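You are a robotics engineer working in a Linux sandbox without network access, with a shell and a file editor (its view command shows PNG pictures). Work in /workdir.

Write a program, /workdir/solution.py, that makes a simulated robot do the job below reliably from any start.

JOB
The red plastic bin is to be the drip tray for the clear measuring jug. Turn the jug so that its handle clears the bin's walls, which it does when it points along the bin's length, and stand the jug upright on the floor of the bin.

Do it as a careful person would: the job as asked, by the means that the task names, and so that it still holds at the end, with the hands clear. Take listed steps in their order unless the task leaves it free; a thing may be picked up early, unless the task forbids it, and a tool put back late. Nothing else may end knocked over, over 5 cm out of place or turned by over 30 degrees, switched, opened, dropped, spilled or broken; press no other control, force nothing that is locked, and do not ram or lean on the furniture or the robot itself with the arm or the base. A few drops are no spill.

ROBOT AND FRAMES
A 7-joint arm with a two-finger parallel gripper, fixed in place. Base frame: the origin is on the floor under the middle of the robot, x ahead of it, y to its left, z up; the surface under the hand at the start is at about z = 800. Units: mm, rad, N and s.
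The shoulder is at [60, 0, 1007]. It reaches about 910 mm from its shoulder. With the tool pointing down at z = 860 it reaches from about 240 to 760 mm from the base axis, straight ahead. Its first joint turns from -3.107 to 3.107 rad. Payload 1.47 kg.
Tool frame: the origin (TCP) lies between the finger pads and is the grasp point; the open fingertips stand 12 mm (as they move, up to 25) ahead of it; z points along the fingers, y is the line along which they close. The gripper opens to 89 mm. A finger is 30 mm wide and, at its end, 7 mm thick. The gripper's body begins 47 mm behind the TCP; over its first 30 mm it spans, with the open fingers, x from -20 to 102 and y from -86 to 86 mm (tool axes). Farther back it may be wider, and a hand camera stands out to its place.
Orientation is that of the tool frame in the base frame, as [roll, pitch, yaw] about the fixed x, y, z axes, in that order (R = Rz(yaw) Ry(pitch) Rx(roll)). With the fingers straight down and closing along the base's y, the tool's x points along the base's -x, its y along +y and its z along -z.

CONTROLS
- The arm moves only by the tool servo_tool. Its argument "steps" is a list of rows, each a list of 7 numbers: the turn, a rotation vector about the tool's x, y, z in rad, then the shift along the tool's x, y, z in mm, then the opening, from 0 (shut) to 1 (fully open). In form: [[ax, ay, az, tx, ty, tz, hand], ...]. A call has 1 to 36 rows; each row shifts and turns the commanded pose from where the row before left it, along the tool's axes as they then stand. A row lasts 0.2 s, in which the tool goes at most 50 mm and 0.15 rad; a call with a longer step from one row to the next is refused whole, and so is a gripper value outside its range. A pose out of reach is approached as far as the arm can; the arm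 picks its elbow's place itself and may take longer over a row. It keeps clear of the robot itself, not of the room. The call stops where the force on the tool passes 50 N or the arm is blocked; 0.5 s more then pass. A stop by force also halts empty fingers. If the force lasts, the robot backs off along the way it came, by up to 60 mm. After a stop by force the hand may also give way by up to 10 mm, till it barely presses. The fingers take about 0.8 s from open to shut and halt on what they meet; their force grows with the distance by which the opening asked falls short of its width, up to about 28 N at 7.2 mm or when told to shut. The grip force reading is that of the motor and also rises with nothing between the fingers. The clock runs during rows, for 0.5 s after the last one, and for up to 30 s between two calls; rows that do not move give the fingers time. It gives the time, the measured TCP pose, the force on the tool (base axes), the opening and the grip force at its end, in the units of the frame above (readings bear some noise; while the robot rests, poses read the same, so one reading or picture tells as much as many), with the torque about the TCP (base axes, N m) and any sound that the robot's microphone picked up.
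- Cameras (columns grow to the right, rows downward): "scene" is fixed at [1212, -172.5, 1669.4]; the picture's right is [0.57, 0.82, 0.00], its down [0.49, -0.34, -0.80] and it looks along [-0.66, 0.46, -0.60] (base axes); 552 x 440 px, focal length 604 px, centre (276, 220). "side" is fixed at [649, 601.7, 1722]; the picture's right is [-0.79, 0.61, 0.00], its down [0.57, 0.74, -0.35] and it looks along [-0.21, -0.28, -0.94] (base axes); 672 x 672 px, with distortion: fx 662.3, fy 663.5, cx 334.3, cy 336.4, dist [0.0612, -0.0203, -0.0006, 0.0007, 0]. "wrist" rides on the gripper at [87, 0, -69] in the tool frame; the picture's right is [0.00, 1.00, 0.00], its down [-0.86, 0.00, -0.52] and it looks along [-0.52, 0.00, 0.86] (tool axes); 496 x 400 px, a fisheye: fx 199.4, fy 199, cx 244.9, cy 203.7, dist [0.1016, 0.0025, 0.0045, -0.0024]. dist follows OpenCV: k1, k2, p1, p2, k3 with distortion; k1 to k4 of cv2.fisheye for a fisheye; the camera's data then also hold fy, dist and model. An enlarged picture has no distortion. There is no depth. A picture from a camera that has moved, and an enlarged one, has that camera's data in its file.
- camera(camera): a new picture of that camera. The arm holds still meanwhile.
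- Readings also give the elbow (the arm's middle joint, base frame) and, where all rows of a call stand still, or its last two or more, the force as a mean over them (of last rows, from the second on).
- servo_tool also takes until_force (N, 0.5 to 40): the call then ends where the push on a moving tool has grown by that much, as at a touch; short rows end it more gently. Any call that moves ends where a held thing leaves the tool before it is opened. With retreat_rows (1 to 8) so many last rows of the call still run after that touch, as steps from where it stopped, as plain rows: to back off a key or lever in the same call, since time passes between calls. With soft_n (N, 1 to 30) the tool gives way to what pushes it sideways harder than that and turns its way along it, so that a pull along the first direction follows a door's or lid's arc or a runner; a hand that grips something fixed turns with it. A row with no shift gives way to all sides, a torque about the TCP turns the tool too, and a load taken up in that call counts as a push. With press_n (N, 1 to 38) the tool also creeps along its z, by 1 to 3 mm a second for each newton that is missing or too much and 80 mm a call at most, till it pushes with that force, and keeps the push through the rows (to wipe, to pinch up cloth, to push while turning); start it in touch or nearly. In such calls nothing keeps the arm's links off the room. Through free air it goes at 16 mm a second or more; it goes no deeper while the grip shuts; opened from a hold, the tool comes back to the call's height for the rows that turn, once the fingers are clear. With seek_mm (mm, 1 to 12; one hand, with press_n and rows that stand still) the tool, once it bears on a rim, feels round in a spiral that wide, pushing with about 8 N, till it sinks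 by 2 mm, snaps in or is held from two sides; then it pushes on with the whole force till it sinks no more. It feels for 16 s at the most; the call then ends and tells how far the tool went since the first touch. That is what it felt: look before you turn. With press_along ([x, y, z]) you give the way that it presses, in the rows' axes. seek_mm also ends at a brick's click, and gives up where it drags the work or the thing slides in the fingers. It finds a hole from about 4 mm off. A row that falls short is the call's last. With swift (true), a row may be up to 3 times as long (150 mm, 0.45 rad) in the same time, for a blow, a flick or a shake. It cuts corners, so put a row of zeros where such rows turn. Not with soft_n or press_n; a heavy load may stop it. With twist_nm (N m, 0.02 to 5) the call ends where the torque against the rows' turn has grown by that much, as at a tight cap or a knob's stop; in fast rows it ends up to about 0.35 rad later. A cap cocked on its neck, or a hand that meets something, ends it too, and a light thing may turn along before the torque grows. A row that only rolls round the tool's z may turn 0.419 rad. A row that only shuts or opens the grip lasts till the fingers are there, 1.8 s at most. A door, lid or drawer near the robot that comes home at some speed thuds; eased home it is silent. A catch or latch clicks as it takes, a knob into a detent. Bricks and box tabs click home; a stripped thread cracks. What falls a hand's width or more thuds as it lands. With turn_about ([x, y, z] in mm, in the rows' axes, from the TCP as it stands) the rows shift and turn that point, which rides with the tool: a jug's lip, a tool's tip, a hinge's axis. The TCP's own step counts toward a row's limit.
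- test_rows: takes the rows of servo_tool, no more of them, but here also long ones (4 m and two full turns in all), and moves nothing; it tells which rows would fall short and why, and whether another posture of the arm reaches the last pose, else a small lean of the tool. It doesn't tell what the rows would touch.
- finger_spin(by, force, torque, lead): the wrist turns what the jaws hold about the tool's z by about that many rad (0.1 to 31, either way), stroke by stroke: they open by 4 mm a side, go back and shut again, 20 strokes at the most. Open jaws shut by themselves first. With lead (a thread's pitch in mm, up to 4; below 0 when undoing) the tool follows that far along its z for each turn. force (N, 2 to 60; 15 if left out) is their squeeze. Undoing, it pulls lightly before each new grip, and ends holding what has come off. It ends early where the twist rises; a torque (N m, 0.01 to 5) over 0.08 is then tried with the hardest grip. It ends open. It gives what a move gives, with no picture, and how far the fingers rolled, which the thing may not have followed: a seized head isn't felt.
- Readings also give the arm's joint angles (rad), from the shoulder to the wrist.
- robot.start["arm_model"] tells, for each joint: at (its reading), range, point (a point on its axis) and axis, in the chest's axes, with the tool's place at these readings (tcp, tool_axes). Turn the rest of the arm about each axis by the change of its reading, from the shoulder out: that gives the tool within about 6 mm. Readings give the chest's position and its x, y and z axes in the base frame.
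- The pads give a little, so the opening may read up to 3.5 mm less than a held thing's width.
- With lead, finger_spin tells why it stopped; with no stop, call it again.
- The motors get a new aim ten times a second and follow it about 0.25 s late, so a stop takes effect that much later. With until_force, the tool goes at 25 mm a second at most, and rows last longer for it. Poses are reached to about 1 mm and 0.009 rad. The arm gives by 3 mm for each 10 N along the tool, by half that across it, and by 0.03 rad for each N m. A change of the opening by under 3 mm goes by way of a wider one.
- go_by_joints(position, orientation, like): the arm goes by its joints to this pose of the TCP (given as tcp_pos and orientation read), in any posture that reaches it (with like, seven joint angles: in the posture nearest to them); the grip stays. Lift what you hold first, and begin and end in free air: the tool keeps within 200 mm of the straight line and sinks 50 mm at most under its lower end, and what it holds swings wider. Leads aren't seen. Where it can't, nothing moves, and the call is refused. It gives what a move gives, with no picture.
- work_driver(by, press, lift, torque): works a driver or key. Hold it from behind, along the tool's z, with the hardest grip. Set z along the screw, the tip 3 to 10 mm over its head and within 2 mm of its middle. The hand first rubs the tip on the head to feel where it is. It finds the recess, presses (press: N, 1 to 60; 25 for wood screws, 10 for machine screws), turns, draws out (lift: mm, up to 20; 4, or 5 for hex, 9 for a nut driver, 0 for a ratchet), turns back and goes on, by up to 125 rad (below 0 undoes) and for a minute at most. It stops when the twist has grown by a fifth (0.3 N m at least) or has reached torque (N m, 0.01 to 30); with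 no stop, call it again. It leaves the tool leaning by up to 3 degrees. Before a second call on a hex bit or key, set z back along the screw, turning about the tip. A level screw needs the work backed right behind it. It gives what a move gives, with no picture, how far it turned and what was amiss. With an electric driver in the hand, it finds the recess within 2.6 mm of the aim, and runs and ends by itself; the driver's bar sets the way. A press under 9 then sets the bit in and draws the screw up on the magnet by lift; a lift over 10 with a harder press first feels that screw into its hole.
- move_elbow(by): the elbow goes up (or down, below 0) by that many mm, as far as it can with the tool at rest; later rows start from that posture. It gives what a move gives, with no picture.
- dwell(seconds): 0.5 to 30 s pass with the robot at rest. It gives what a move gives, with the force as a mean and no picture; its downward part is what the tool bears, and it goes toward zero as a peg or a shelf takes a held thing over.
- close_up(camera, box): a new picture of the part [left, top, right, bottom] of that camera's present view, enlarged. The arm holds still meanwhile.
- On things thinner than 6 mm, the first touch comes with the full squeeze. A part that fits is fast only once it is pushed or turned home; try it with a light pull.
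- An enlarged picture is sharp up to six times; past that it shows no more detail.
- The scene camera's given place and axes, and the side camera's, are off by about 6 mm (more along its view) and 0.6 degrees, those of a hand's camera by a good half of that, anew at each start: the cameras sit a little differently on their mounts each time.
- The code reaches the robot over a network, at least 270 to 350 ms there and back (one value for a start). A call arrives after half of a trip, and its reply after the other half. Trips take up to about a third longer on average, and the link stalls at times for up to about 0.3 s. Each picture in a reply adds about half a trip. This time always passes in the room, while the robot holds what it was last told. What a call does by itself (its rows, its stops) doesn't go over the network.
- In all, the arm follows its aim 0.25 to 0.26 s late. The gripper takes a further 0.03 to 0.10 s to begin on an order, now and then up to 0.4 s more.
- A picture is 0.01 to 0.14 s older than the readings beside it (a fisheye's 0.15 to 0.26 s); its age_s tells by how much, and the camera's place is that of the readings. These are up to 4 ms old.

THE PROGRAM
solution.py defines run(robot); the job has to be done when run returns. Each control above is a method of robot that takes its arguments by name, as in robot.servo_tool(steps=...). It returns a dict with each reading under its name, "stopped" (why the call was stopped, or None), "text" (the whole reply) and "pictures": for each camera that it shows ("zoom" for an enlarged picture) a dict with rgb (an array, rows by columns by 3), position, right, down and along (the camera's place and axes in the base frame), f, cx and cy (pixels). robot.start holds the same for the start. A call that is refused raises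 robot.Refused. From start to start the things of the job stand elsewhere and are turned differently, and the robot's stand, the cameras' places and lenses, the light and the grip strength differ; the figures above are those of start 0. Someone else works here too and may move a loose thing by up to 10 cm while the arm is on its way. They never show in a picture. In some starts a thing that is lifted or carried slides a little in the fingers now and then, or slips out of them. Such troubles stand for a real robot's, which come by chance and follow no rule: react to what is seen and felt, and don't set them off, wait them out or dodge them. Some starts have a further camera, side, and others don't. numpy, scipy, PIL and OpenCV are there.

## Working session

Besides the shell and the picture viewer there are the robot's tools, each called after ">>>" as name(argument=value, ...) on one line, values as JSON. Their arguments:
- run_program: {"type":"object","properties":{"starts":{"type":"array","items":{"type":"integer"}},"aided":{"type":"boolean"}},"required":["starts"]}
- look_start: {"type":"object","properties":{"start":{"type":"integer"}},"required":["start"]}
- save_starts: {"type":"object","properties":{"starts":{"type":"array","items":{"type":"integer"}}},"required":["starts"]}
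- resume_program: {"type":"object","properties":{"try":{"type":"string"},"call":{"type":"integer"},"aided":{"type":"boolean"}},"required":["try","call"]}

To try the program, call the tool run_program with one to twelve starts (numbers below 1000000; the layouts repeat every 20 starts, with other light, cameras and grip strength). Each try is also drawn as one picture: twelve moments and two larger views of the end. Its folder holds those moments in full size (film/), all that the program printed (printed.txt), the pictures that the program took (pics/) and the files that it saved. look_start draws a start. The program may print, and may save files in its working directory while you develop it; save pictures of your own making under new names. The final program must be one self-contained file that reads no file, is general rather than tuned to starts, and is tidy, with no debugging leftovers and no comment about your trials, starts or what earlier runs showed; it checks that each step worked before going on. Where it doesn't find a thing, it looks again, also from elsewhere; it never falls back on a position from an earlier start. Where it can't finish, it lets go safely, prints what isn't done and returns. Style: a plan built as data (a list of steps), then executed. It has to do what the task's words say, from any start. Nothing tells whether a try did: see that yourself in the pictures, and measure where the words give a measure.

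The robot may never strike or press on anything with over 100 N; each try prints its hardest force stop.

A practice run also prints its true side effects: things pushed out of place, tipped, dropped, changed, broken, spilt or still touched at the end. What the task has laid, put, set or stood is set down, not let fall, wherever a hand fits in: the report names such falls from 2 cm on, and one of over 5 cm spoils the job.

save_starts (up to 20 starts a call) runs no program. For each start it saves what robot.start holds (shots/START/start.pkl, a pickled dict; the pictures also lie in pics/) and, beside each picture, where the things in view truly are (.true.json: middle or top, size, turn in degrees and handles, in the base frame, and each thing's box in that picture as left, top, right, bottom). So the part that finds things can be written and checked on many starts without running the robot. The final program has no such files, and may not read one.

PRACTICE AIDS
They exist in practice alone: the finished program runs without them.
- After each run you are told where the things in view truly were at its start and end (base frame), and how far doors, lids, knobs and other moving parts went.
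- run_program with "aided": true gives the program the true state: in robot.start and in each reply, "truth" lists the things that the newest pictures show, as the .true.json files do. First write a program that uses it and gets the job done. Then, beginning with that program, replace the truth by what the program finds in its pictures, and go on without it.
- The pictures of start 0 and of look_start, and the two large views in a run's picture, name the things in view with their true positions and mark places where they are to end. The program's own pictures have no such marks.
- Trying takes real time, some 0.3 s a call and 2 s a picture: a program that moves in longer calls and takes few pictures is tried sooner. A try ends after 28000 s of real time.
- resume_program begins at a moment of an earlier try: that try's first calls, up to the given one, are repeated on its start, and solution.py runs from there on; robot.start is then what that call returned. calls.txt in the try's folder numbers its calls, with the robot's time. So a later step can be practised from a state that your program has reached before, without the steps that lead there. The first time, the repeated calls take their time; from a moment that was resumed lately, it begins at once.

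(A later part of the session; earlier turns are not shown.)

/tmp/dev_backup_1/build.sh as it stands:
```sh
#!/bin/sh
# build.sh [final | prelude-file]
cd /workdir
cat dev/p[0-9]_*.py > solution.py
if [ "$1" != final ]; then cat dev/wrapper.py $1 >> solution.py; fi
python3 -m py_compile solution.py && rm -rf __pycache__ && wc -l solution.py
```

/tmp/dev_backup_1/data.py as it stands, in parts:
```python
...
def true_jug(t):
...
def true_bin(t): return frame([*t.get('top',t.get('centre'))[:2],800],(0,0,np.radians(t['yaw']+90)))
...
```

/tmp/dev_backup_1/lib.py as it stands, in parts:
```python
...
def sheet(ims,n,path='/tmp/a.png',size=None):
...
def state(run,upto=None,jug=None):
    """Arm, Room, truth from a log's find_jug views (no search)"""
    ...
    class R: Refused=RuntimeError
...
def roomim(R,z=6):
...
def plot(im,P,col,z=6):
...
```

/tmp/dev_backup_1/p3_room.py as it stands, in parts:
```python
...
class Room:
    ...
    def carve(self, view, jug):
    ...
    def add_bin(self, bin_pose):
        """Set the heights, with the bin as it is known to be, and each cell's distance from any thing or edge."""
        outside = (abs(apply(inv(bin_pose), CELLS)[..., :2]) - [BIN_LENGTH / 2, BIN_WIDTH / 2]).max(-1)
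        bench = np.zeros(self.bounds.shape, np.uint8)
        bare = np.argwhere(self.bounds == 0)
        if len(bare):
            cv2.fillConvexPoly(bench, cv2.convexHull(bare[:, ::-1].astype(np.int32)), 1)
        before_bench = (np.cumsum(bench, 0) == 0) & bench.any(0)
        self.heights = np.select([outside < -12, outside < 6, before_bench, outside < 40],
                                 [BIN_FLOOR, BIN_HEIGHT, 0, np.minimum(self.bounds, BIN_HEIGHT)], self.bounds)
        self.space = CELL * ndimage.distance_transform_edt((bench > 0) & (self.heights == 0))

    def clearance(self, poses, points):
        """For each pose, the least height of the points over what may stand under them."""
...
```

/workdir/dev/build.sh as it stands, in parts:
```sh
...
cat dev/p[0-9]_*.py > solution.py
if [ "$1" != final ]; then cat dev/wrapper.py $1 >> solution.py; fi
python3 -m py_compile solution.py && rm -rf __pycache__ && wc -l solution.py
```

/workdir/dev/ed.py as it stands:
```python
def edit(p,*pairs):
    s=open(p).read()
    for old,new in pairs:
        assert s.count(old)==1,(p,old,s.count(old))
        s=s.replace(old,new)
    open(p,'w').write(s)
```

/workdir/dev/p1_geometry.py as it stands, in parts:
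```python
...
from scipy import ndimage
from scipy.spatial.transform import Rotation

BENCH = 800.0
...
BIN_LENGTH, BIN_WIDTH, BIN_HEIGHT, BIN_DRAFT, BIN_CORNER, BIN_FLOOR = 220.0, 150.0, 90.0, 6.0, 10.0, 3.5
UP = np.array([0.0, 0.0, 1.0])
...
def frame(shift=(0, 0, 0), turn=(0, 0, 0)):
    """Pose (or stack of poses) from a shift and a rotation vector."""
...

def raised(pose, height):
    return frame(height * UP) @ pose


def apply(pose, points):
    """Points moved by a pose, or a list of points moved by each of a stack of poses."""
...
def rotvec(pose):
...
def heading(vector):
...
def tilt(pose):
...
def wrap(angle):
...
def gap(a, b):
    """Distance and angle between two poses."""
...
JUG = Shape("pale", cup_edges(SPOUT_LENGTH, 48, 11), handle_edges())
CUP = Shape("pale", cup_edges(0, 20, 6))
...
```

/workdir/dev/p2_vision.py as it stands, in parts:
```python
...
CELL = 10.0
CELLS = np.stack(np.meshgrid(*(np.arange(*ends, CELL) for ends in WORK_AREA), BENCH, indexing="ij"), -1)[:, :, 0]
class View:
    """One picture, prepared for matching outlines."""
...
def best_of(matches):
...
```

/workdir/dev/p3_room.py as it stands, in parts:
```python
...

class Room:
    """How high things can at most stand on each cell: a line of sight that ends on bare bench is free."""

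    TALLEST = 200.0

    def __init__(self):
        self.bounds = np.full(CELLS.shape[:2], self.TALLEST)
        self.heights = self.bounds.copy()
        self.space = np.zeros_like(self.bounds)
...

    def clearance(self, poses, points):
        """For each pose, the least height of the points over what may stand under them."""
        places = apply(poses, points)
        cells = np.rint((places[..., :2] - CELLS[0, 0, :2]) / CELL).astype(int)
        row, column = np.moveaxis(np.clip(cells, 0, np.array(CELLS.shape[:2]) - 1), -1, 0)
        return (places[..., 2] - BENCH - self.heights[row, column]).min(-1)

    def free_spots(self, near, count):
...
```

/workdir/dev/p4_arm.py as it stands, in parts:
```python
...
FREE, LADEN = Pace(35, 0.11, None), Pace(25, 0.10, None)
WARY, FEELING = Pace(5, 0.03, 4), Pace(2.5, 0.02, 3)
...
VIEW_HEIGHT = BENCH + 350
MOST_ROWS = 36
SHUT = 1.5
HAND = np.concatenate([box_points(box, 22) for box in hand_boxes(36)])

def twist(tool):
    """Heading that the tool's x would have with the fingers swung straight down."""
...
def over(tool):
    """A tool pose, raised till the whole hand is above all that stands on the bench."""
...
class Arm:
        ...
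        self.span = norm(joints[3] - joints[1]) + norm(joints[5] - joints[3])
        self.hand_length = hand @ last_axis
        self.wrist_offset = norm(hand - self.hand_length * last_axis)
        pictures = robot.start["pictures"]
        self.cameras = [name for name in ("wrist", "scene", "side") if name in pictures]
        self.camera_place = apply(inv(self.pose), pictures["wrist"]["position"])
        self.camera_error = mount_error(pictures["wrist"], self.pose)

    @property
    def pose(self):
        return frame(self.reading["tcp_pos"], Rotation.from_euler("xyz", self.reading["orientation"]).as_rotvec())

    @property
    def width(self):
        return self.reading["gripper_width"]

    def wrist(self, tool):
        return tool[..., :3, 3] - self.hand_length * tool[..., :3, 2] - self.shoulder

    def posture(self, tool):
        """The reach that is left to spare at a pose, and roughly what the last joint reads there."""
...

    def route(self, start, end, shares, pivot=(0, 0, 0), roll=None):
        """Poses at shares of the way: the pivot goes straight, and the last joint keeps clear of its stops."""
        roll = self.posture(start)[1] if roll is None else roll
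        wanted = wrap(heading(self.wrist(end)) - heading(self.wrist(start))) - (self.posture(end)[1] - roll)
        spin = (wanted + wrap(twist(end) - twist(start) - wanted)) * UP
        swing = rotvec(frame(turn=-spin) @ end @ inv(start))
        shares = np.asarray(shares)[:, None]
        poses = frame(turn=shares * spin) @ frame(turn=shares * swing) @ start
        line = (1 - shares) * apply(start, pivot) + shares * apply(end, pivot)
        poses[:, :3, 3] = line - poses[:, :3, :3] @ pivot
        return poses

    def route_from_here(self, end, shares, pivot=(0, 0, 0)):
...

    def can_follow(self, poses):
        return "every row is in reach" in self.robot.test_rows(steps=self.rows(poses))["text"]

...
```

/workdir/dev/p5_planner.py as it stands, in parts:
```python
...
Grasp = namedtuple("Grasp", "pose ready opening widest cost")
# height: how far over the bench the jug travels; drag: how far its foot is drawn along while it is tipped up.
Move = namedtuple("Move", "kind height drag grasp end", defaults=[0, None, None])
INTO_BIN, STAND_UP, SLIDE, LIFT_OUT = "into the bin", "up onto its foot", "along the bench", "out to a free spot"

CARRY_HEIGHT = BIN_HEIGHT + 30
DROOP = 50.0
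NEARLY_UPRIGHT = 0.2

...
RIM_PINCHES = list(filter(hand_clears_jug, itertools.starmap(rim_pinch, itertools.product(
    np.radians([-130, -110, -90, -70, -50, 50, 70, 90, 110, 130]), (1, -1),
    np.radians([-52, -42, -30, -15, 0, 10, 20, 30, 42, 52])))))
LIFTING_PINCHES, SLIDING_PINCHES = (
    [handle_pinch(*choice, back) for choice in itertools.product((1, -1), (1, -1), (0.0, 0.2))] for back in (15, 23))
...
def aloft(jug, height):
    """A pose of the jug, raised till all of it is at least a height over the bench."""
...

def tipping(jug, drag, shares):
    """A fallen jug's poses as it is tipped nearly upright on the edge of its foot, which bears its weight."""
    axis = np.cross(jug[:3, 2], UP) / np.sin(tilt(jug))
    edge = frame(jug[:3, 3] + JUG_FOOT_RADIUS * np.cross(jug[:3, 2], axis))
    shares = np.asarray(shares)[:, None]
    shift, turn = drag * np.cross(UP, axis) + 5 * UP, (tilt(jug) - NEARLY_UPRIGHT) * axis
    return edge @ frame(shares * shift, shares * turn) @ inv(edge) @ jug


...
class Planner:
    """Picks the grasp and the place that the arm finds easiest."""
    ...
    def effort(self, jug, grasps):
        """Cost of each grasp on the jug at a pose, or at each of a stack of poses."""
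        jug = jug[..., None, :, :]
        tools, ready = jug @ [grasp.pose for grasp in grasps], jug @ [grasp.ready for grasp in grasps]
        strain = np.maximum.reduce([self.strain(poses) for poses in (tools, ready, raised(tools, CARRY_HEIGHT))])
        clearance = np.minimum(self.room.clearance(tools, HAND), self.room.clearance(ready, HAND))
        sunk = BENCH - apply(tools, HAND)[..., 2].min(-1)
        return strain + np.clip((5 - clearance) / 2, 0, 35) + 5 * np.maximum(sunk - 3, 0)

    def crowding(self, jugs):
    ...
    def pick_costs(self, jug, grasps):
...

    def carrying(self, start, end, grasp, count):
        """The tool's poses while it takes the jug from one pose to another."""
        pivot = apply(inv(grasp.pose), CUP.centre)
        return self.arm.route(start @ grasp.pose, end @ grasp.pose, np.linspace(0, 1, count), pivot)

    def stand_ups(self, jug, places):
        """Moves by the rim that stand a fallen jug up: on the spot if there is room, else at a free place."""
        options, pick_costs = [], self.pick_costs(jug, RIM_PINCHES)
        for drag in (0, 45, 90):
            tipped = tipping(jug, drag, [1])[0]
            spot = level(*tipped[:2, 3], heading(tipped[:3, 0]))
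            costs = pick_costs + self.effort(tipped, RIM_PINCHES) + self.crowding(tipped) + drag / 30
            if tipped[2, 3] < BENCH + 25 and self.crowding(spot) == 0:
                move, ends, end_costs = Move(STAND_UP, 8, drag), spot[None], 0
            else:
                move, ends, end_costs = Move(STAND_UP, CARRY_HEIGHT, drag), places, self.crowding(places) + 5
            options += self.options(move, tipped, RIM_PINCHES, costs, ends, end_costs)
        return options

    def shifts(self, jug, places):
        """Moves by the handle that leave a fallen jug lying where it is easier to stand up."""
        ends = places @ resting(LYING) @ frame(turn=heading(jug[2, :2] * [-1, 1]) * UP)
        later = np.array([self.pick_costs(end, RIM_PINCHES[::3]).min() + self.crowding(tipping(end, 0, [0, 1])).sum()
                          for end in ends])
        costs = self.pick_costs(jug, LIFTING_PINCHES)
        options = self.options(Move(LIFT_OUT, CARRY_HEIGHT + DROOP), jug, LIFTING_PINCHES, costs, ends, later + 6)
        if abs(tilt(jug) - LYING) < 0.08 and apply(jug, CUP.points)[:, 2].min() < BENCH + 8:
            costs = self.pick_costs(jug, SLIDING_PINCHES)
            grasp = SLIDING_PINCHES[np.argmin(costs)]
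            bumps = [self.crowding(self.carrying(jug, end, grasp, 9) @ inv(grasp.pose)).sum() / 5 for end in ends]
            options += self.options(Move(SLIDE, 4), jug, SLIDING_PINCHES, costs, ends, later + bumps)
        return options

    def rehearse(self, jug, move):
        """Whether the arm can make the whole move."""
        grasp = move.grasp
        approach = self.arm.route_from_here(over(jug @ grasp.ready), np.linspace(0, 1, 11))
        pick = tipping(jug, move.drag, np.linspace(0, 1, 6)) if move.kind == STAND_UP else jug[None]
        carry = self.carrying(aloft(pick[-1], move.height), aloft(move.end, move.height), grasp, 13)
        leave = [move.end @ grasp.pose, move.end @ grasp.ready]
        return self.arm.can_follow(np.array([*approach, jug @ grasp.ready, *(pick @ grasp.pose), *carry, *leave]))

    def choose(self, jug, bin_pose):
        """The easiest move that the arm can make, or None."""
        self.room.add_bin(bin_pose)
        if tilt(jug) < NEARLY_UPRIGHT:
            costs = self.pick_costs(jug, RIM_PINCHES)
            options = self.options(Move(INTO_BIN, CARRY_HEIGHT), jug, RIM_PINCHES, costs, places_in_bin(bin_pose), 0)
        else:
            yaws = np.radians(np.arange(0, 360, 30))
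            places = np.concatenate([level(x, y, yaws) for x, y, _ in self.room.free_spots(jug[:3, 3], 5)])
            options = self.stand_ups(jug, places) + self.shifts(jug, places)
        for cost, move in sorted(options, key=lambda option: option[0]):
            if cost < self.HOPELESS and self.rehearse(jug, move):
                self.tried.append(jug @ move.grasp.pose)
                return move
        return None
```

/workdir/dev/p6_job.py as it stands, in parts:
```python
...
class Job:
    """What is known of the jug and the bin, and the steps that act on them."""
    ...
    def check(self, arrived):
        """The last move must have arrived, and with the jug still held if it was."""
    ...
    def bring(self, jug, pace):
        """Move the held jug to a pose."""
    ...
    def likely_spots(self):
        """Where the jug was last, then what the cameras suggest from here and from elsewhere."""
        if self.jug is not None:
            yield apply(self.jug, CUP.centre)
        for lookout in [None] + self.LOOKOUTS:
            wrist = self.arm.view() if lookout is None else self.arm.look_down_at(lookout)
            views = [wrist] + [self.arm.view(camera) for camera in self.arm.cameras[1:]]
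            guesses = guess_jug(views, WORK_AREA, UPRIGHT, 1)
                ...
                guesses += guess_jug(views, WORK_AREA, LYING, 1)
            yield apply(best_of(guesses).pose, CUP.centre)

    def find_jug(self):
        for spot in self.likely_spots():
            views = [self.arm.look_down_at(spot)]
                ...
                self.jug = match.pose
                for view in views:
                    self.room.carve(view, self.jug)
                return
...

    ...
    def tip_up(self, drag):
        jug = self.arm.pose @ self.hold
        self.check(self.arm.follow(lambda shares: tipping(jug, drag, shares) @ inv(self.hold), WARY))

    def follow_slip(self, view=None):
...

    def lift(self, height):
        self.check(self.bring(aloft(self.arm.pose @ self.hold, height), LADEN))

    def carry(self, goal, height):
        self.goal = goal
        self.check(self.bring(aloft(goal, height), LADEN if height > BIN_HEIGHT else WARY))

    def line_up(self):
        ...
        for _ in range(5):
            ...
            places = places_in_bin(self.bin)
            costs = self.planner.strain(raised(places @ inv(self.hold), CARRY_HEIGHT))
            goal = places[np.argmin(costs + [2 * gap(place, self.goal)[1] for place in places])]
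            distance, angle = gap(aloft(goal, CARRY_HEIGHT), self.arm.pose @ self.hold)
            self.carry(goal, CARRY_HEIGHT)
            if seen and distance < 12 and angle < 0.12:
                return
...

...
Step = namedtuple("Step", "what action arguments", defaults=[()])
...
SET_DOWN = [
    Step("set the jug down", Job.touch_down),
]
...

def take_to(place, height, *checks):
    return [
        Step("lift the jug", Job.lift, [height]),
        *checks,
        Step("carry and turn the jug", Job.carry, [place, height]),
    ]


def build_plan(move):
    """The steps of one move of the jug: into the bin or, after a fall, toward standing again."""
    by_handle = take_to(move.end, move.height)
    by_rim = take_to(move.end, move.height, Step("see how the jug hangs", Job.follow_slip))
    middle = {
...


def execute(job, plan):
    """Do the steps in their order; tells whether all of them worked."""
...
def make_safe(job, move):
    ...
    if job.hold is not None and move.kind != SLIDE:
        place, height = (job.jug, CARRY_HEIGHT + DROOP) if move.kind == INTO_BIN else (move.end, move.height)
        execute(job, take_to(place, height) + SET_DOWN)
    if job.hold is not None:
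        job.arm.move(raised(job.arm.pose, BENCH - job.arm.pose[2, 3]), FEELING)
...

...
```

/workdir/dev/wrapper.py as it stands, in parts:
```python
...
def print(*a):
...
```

View /workdir/runs/018_start101/film.png

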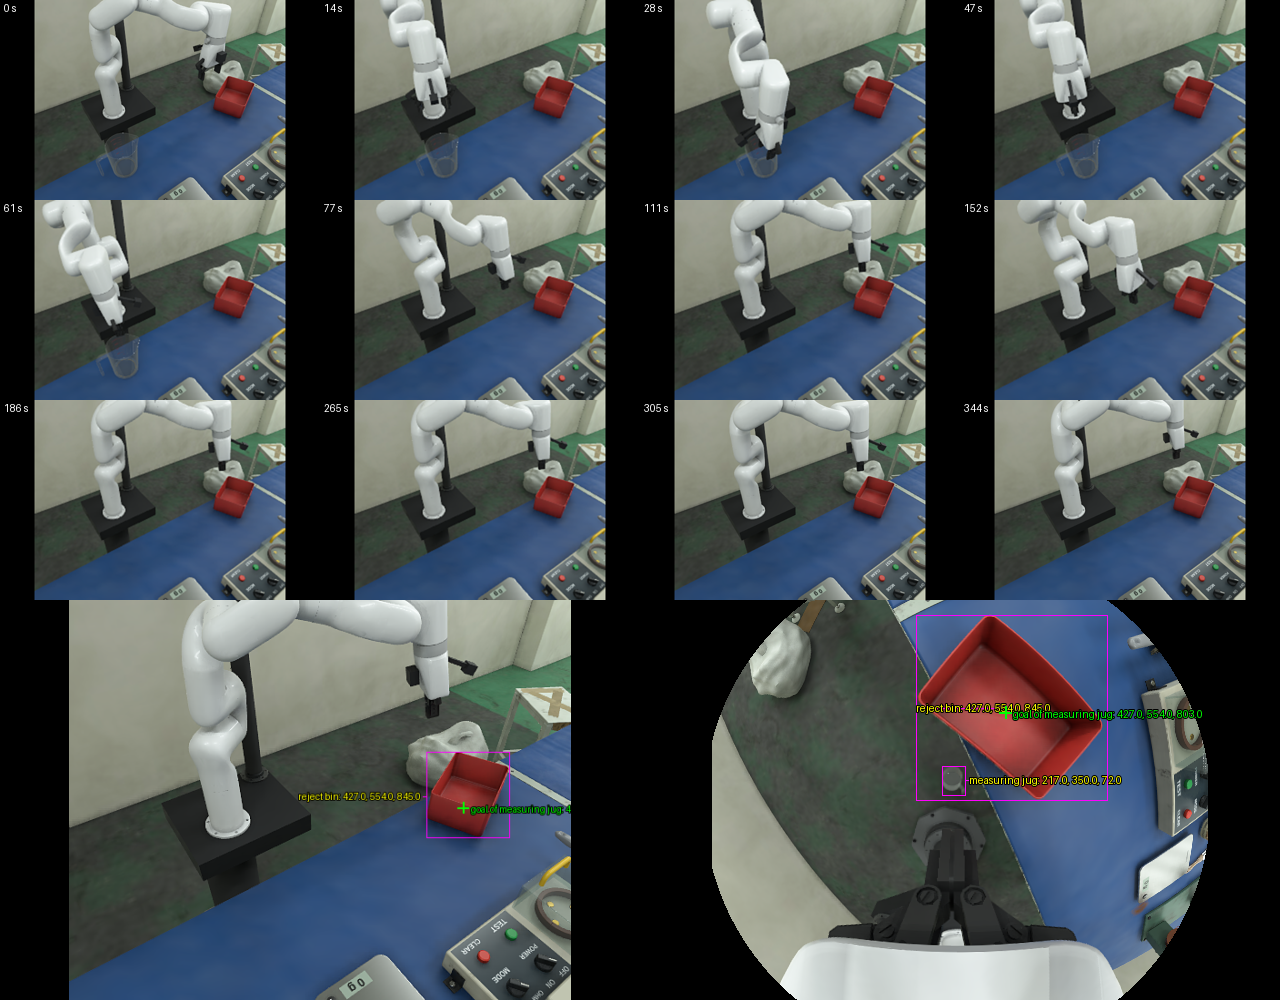

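```bash
cd /workdir; cp -r dev /tmp/dev_backup_2; python3 - <<'E'
exec(open('dev/ed.py').read())
edit('dev/p1_geometry.py',('from scipy.spatial.transform import Rotation\n','from scipy.spatial.transform import Rotation, Slerp\n'),
('''def raised(pose, height):
    return frame(height * UP) @ pose
''','''def raised(pose, height):
    return frame(np.multiply.outer(height, UP)) @ pose
'''))
edit('dev/p3_room.py',
('''    def clearance(self, poses, points):
        """For each pose, the least height of the points over what may stand under them."""
        places = apply(poses, points)
        cells = np.rint((places[..., :2] - CELLS[0, 0, :2]) / CELL).astype(int)
        row, column = np.moveaxis(np.clip(cells, 0, np.array(CELLS.shape[:2]) - 1), -1, 0)
        return (places[..., 2] - BENCH - self.heights[row, column]).min(-1)
''','''    def clearance(self, poses, points, heights=None):
        """For each pose, the least height of the points over what may stand under them."""
        places = apply(poses, points)
        return (places[..., 2] - BENCH - under(places, self.heights if heights is None else heights)).min(-1)

    def hurdles(self, jugs, margin):
        """How far to raise the jug along a way, in ramps, so that it passes by a margin over what stands near."""
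        nearby = ndimage.maximum_filter(np.minimum(self.heights, BIN_HEIGHT), 7)
        needed = np.maximum(margin - self.clearance(jugs, JUG.points[::3], nearby), 0)
        strides = norm(np.diff(apply(jugs, JUG.points[::30]), axis=0), axis=-1).max(1)
        way = np.r_[0, np.cumsum(strides)]
        return (needed - 2 * abs(way[:, None] - way)).max(1)
'''),
('''class Room:''','''def under(places, values):
    """The values of the cells under places."""
    cells = np.rint((places[..., :2] - CELLS[0, 0, :2]) / CELL).astype(int)
    row, column = np.moveaxis(np.clip(cells, 0, np.array(values.shape) - 1), -1, 0)
    return values[row, column]


class Room:'''))
s=open('dev/p4_arm.py').read()
a=s.index('    def route(self'); b=s.index('    def can_follow')
s=s[:a]+'''    def route(self, start, end, pivot=(0, 0, 0), roll=None):
        """Poses along a way on which the pivot goes straight and the last joint keeps clear of its stops."""
        roll = self.posture(start)[1] if roll is None else roll
        wanted = wrap(heading(self.wrist(end)) - heading(self.wrist(start))) - (self.posture(end)[1] - roll)
        spin = (wanted + wrap(twist(end) - twist(start) - wanted)) * UP
        swing = rotvec(frame(turn=-spin) @ end @ inv(start))
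        poses = frame(turn=SHARES * spin) @ frame(turn=SHARES * swing) @ start
        line = (1 - SHARES) * apply(start, pivot) + SHARES * apply(end, pivot)
        poses[:, :3, 3] = line - poses[:, :3, :3] @ pivot
        return poses

    def rows(self, poses):
        steps = inv(poses[:-1]) @ poses[1:]
        return np.c_[rotvec(steps), steps[:, :3, 3], np.full(len(steps), self.opening)]

    def follow(self, poses, pace):
        """Go through poses at an even pace, easing in and out; tells whether the tool got there."""
        poses = np.array([self.pose, *poses])
        steps = self.rows(poses)
        spans = np.maximum(norm(steps[:, :3], axis=1) / pace.turn, norm(steps[:, 3:6], axis=1) / pace.shift)
        times = np.r_[0, np.cumsum(spans + 1e-6)]
        ticks = np.cumsum(np.r_[0, 0.5, np.ones(int(times[-1])), 0.5])
        ticks = ticks / ticks[-1] * times[-1]
        places = np.transpose([np.interp(ticks, times, values) for values in poses[:, :3, 3].T])
        rows = self.rows(frame(places, Slerp(times, Rotation.from_rotvec(rotvec(poses)))(ticks).as_rotvec()))
        guard = {"until_force": pace.guard} if pace.guard else {}
        for part in np.array_split(rows, -(-len(rows) // MOST_ROWS)):
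            self.reading = self.robot.servo_tool(steps=part.tolist(), **guard)
            if self.reading["stopped"]:
                return False
        distance, angle = gap(self.pose, poses[-1])
        return distance < 6 and angle < 0.06

    def move(self, end, pace, pivot=(0, 0, 0)):
        return self.follow(self.route(self.pose, end, pivot, self.roll), pace)

'''+s[b:]
open('dev/p4_arm.py','w').write(s)
edit('dev/p4_arm.py',
('steps=self.rows(poses))["text"]','steps=self.rows(poses).tolist())["text"]'),
('''    def wrist(self, tool):''','''    @property
    def roll(self):
        return self.reading["joint angles"][6]

    def wrist(self, tool):'''),
('MOST_ROWS = 36\n','MOST_ROWS = 36\nSHARES = np.linspace(0, 1, 37)[:, None]\n'))
edit('dev/p5_planner.py',
('''# height: how far over the bench the jug travels; drag: how far its foot is drawn along while it is tipped up.
Move = namedtuple("Move", "kind height drag grasp end"''','''# margin: how far the jug travels over what is under it; drag: how far its foot is drawn along while it is tipped up.
Move = namedtuple("Move", "kind margin drag grasp end"'''),
('''CARRY_HEIGHT = BIN_HEIGHT + 30
DROOP = 50.0
''','''CARRY_MARGIN, DROOPING_MARGIN = 30.0, 80.0
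OVER_BIN = BIN_HEIGHT + CARRY_MARGIN
'''),
('''def tipping(jug, drag, shares):''','''def tipping(jug, drag):'''),
('''    shares = np.asarray(shares)[:, None]
''',''),
('frame(shares * shift, shares * turn)','frame(SHARES * shift, SHARES * turn)'),
('raised(tools, CARRY_HEIGHT))])','raised(tools, OVER_BIN))])'),
('''        return strain + np.clip((5 - clearance) / 2, 0, 35) + 5 * np.maximum(sunk - 3, 0)
''','''        beside = jug[..., :3, 3] + 3 * (tools[..., :3, 3] - jug[..., :3, 3])
        cramp = np.maximum(1 - under(beside, self.room.space) / 60, 0) * (tilt(jug) < NEARLY_UPRIGHT)
        return strain + np.clip((5 - clearance) / 2, 0, 35) + 5 * np.maximum(sunk - 3, 0) + 1.5 * cramp
'''),
('''        """Cost of each grasp on the jug at a pose, or at each of a stack of poses."""''','''        """Cost of each grasp on the jug at a pose (or at each of a stack), by strain and by lack of room."""'''),
('''    def carrying(self, start, end, grasp, count):
        """The tool's poses while it takes the jug from one pose to another."""
        pivot = apply(inv(grasp.pose), CUP.centre)
        return self.arm.route(start @ grasp.pose, end @ grasp.pose, np.linspace(0, 1, count), pivot)
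''','''    def carrying(self, start, end, hold, margin, roll=None):
        """The jug's poses on its way to a place; with a full margin it also rises over what stands near."""
        tools = self.arm.route(start @ inv(hold), aloft(end, margin) @ inv(hold), apply(hold, CUP.centre), roll)
        jugs = tools @ hold
        return raised(jugs, self.room.hurdles(jugs, margin)) if margin >= CARRY_MARGIN else jugs
'''),
('tipping(jug, drag, [1])[0]','tipping(jug, drag)[-1]'),
('Move(STAND_UP, CARRY_HEIGHT, drag)','Move(STAND_UP, CARRY_MARGIN, drag)'),
('''        later = np.array([self.pick_costs(end, RIM_PINCHES[::3]).min() + self.crowding(tipping(end, 0, [0, 1])).sum()
''','''        later = np.array([self.pick_costs(end, RIM_PINCHES[::3]).min() + self.crowding(tipping(end, 0)[[0, -1]]).sum()
'''),
('Move(LIFT_OUT, CARRY_HEIGHT + DROOP)','Move(LIFT_OUT, DROOPING_MARGIN)'),
('''            grasp = SLIDING_PINCHES[np.argmin(costs)]
            bumps = [self.crowding(self.carrying(jug, end, grasp, 9) @ inv(grasp.pose)).sum() / 5 for end in ends]
''','''            hold = inv(SLIDING_PINCHES[np.argmin(costs)].pose)
            bumps = [self.crowding(self.carrying(jug, end, hold, 0)[::4]).sum() / 5 for end in ends]
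'''),
('''        approach = self.arm.route_from_here(over(jug @ grasp.ready), np.linspace(0, 1, 11))
        pick = tipping(jug, move.drag, np.linspace(0, 1, 6)) if move.kind == STAND_UP else jug[None]
        carry = self.carrying(aloft(pick[-1], move.height), aloft(move.end, move.height), grasp, 13)
        leave = [move.end @ grasp.pose, move.end @ grasp.ready]
        return self.arm.can_follow(np.array([*approach, jug @ grasp.ready, *(pick @ grasp.pose), *carry, *leave]))
''','''        approach = self.arm.route(self.arm.pose, over(jug @ grasp.ready), roll=self.arm.roll)[::4]
        pick = tipping(jug, move.drag)[::6] if move.kind == STAND_UP else [jug]
        carry = self.carrying(aloft(pick[-1], move.margin), move.end, inv(grasp.pose), move.margin)[::3]
        holding = np.array([*pick, *carry, move.end]) @ grasp.pose
        return self.arm.can_follow(np.array([*approach, jug @ grasp.ready, *holding, move.end @ grasp.ready]))
'''),
('Move(INTO_BIN, CARRY_HEIGHT)','Move(INTO_BIN, CARRY_MARGIN)'))
edit('dev/p6_job.py',
('''        jug = self.arm.pose @ self.hold
        self.check(self.arm.follow(lambda shares: tipping(jug, drag, shares) @ inv(self.hold), WARY))
''','''        self.check(self.arm.follow(tipping(self.arm.pose @ self.hold, drag) @ inv(self.hold), WARY))
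'''),
('''    def lift(self, height):
        self.check(self.bring(aloft(self.arm.pose @ self.hold, height), LADEN))

    def carry(self, goal, height):
        self.goal = goal
        self.check(self.bring(aloft(goal, height), LADEN if height > BIN_HEIGHT else WARY))
''','''    def lift(self, margin):
        self.check(self.bring(aloft(self.arm.pose @ self.hold, margin), LADEN))

    def carry(self, goal, margin):
        self.goal = goal
        jugs = self.planner.carrying(self.arm.pose @ self.hold, goal, self.hold, margin, self.arm.roll)
        self.check(self.arm.follow(jugs @ inv(self.hold), LADEN if margin >= CARRY_MARGIN else WARY))
'''),
('''raised(places @ inv(self.hold), CARRY_HEIGHT))
            goal = places[np.argmin(costs + [2 * gap(place, self.goal)[1] for place in places])]
            distance, angle = gap(aloft(goal, CARRY_HEIGHT), self.arm.pose @ self.hold)
            self.carry(goal, CARRY_HEIGHT)
''','''raised(places @ inv(self.hold), OVER_BIN))
            self.goal = places[np.argmin(costs + [2 * gap(place, self.goal)[1] for place in places])]
            distance, angle = gap(aloft(self.goal, OVER_BIN), self.arm.pose @ self.hold)
            self.check(self.bring(aloft(self.goal, OVER_BIN), LADEN))
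'''),
('''def take_to(place, height, *checks):
    return [
        Step("lift the jug", Job.lift, [height]),''','''def take_to(place, margin, *checks):
    return [
        Step("lift the jug", Job.lift, [margin]),'''),
('Job.carry, [place, height])','Job.carry, [place, margin])'),
('''take_to(move.end, move.height)
    by_rim = take_to(move.end, move.height,''','''take_to(move.end, move.margin)
    by_rim = take_to(move.end, move.margin,'''),
('''        place, height = (job.jug, CARRY_HEIGHT + DROOP) if move.kind == INTO_BIN else (move.end, move.height)
        execute(job, take_to(place, height) + SET_DOWN)
''','''        place, margin = (job.jug, DROOPING_MARGIN) if move.kind == INTO_BIN else (move.end, move.margin)
        execute(job, take_to(place, margin) + SET_DOWN)
'''))
edit('dev/wrapper.py',('move.height','move.margin'))
E
cat > /tmp/t6.py <<'E'
exec(open('/workdir/dev/lib.py').read())
ims=[]
for run in sys.argv[1:]:
    arm,views,T,L=state(run,6)
    J=true_jug(T['measuring jug']); R=Room(); R.carve(views[0][1],J)
    pl=Planner(arm,R); pl.rehearse=lambda *a:True; B=true_bin(T['reject bin']); mv=pl.choose(J,B)
    js=pl.carrying(aloft(J,30),mv.end,inv(mv.grasp.pose),30); print(run,(js[::2,2,3]-800).round(0).astype(int),'cost',round(mv.grasp.cost,1))
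    im=roomim(R,3); plot(im,js[:,:3,3],(255,0,255),3); plot(im,(js@mv.grasp.pose)[:,:3,3],(0,255,0),3); ims.append(im)
sheet(ims,3)
E
python3 /tmp/t6.py $(cd runs; ls -d 018_*)
```

```text
018_start100 [120 120 120 120 120 120 120 120  92 116 120 120 120 120 120 120 120 120 120] cost 1.7
018_start101 [ 30  30  30  30  30  30  30  30  30  30  30  41 120 120 120 120 120 120 120] cost 1.2
018_start102 [ 30  30  46  46  60  74  75 120 120 120 120 120 120 120 120 120 120 120 120] cost 0.3
018_start103 [120 120 120 120  90  90  90  70  59 102 120 120 120 120 120 120 120 120 120] cost 0.3
018_start104 [ 30  30  30  30  30  49  89  89  89  89 120 120 120 120 120 120 120 120 120] cost 0.3
018_start105 [ 50  50  50  46  30  30  30  30  58 120 120 120 120 120 120 120 120 120 120] cost 0.3
018_start106 [ 30  30  30  30  30  30  72  89 120 120 120 120 120 120 120 120 120 120 120] cost 0.3
018_start107 [120 120 120 120 120 120 120 120 120 120 120 120 120 120 120 120 120 120 120] cost 1.7
018_start108 [120 120 120 120 120 120 120 120 120 120 120 120 120 120 120 120 120 120 120] cost 1.3
018_start109 [ 60  60  30  30  72 116 120 120 116  80  30  36 120 120 120 120 120 120 120] cost 0.3
018_start110 [120 120 120 120 120 120 120 120 120 120 120 120 120 120 120 120 120 120 120] cost 0.3
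018_start111 [ 30  30  30  30  30  30  30  30  30  78 120 120 120 120 120 120 120 120 120] cost 0.3
```

View /tmp/a.png

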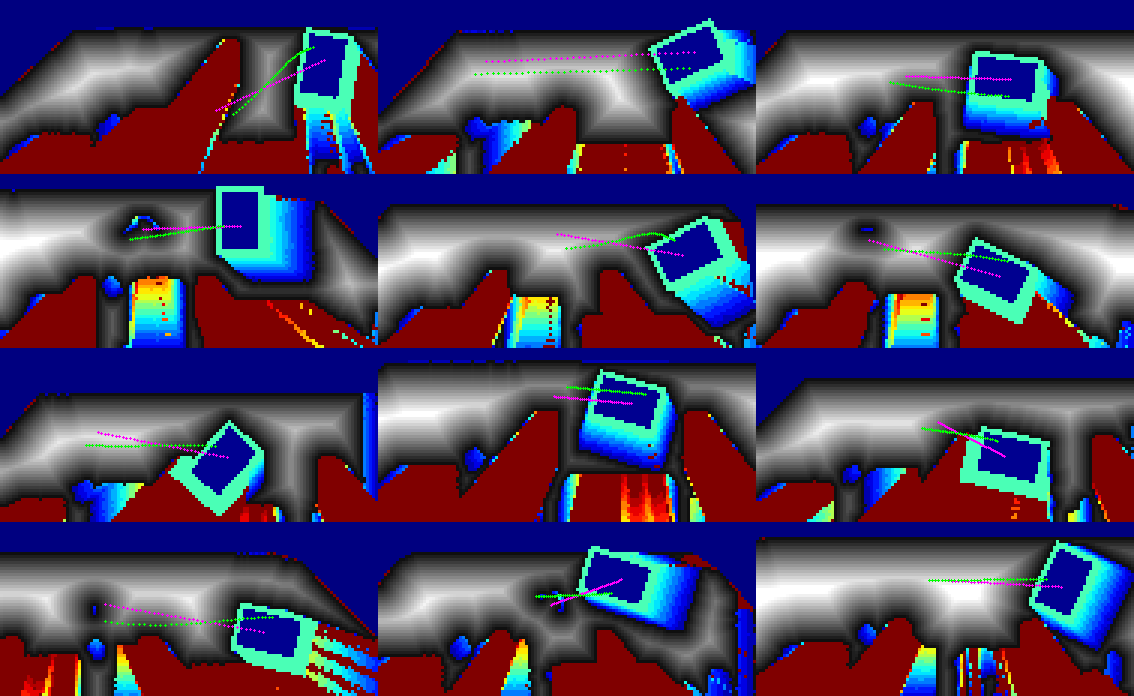

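```bash
cd /workdir; cat > /tmp/t6.py <<'E'
exec(open('/workdir/dev/lib.py').read())
ims=[]
for run in sys.argv[1:]:
    arm,views,T,L=state(run,6)
    J=true_jug(T['measuring jug']); R=Room()
    t=time.time()
    for _,v in views: R.carve(v,J)
    for n,tag,k,o in L[:4]:
        if n=='camera' and k['camera']!='wrist': R.carve(View(o['pictures'][k['camera']]),J)
    t=time.time()-t
    pl=Planner(arm,R); pl.rehearse=lambda *a:True; B=true_bin(T['reject bin']); mv=pl.choose(J,B)
    js=pl.carrying(aloft(J,30),mv.end,inv(mv.grasp.pose),30); print(run,(js[::2,2,3]-800).round(0).astype(int),'cost',round(mv.grasp.cost,1),round(t,1))
    im=roomim(R,3); plot(im,js[:,:3,3],(255,0,255),3); plot(im,(js@mv.grasp.pose)[:,:3,3],(0,255,0),3); ims.append(im)
sheet(ims,3)
E
python3 /tmp/t6.py $(cd runs; ls -d 018_*)
```

```text
018_start100 [ 30  30  30  30  30  30  30  30  61 116 120 120 120 120 120 120 120 120 120] cost 0.8 0.6
018_start101 [ 30  30  30  30  30  30  30  30  30  30  30  41 120 120 120 120 120 120 120] cost 1.2 0.6
018_start102 [ 30  30  30  30  30  30  75 120 120 120 120 120 120 120 120 120 120 120 120] cost 0.3 0.6
018_start103 [ 30  30  30  30  30  30  30  30  59 102 120 120 120 120 120 120 120 120 120] cost 0.3 0.6
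018_start104 [ 30  30  30  30  30  30  30  30  30  82 120 120 120 120 120 120 120 120 120] cost 0.3 0.6
018_start105 [ 30  30  30  30  30  30  30  30  58 120 120 120 120 120 120 120 120 120 120] cost 0.3 0.6
018_start106 [ 30  30  30  30  30  30  30  30  30  71 120 120 120 120 120 120 120 120 120] cost 0.3 0.7
018_start107 [ 47  76 105 120 120 120 120 120 120 120 120 120 120 120 120 120 120 120 120] cost 0.3 0.6
018_start108 [ 30  30  32  76 120 120 120 120 120 120 120 120 120 120 120 120 120 120 120] cost 0.8 0.6
018_start109 [ 30  30  30  30  62  89  89  89  50  30  30  36 120 120 120 120 120 120 120] cost 0.3 0.6
018_start110 [ 81 120 120 120 120 120 120 120 120 120 120 120 120 120 120 120 120 120 120] cost 0.3 0.5
018_start111 [ 30  30  30  30  30  30  30  30  30  78 120 120 120 120 120 120 120 120 120] cost 0.3 0.6
```

View /tmp/a.png

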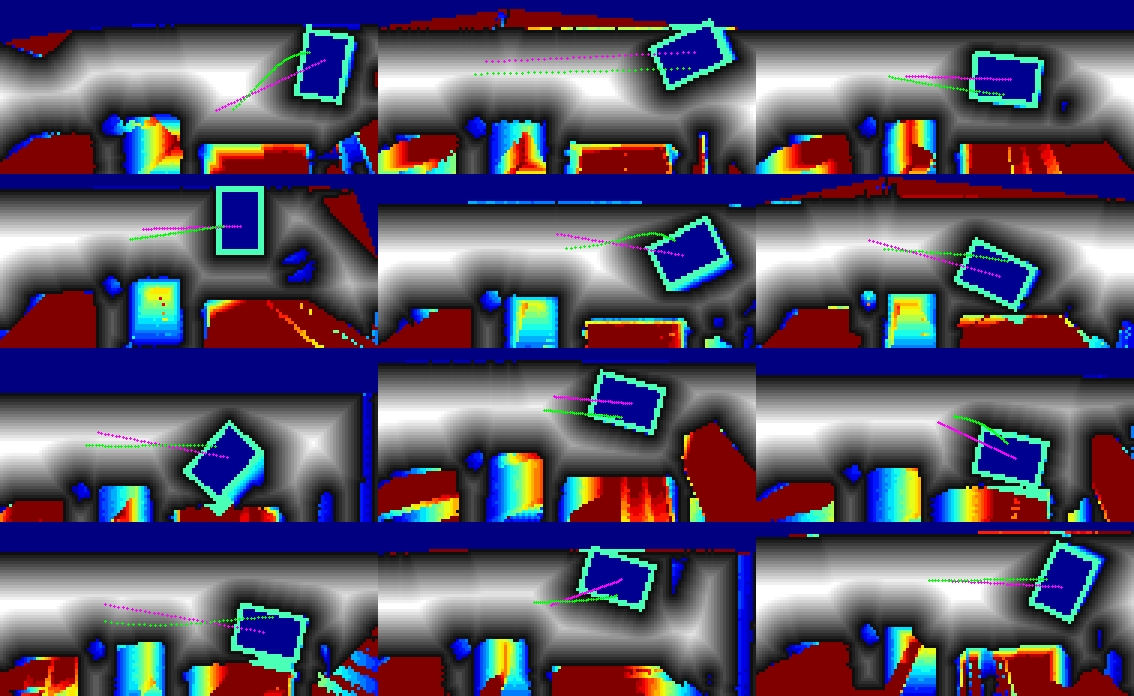

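```bash
cd /workdir; python3 - <<'E'
exec(open('dev/ed.py').read())
edit('dev/p3_room.py',
('''        bare = np.argwhere(self.bounds == 0)
''','''        bare = np.argwhere(ndimage.binary_opening(self.bounds == 0, np.ones((5, 5))))
'''),
('(np.cumsum(bench, 0) == 0) & bench.any(0)','(np.cumsum(bench, 0) <= 2) & bench.any(0)'))
edit('dev/p6_job.py',
('''        """Where the jug was last, then what the cameras suggest from here and from elsewhere."""
        if self.jug is not None:
            yield apply(self.jug, CUP.centre)
''','''        """Where the jug was last, then what views from here and from elsewhere suggest, with those views."""
        if self.jug is not None:
            yield apply(self.jug, CUP.centre), []
'''),
('''            yield apply(best_of(guesses).pose, CUP.centre)
''','''            yield apply(best_of(guesses).pose, CUP.centre), views
'''),
('for spot in self.likely_spots():','for spot, far_views in self.likely_spots():'),
('''                for view in views:
                    self.room.carve''','''                for view in views + far_views:
                    self.room.carve'''))
E
python3 /tmp/t6.py 018_start101 018_start105 018_start104 018_start110 018_start111 018_start100; dev/build.sh; awk 'length>120' dev/p[0-9]*.py
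```

```text
018_start101 [ 30  30  30  30  30  30  30  30  30  30  30  41 120 120 120 120 120 120 120] cost 1.2 0.7
018_start105 [ 30  30  30  30  30  30  30  30  58 120 120 120 120 120 120 120 120 120 120] cost 0.3 0.6
018_start104 [ 30  30  30  30  30  30  30  30  30  82 120 120 120 120 120 120 120 120 120] cost 0.3 0.6
018_start110 [ 81 120 120 120 120 120 120 120 120 120 120 120 120 120 120 120 120 120 120] cost 0.3 0.7
018_start111 [ 30  30  30  30  30  30  30  30  30  78 120 120 120 120 120 120 120 120 120] cost 0.3 0.6
018_start100 [ 30  30  30  30  30  30  30  30  61 116 120 120 120 120 120 120 120 120 120] cost 0.8 0.6
1124 solution.py
```

View /tmp/a.png

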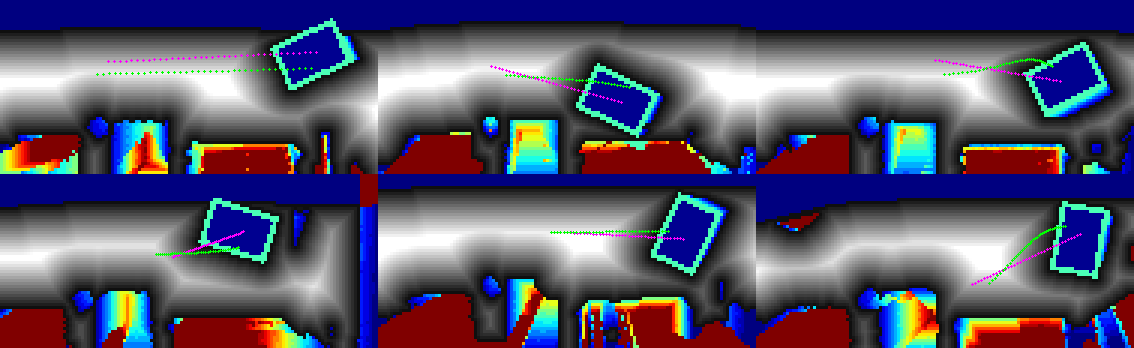

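```bash
cd /workdir && ls && cat dev/build.sh && wc -l dev/p*.py solution.py
```

```text
dev
pics
runs
shots
solution.py
start0
#!/bin/sh
# build.sh [final | prelude-file]
cd /workdir
cat dev/p[0-9]_*.py > solution.py
if [ "$1" != final ]; then cat dev/wrapper.py $1 >> solution.py; fi
python3 -m py_compile solution.py && rm -rf __pycache__ && wc -l solution.py
   180 dev/p1_geometry.py
   240 dev/p2_vision.py
    75 dev/p3_room.py
   141 dev/p4_arm.py
   173 dev/p5_planner.py
   257 dev/p6_job.py
     6 dev/pics.py
  1124 solution.py
  2196 total
```

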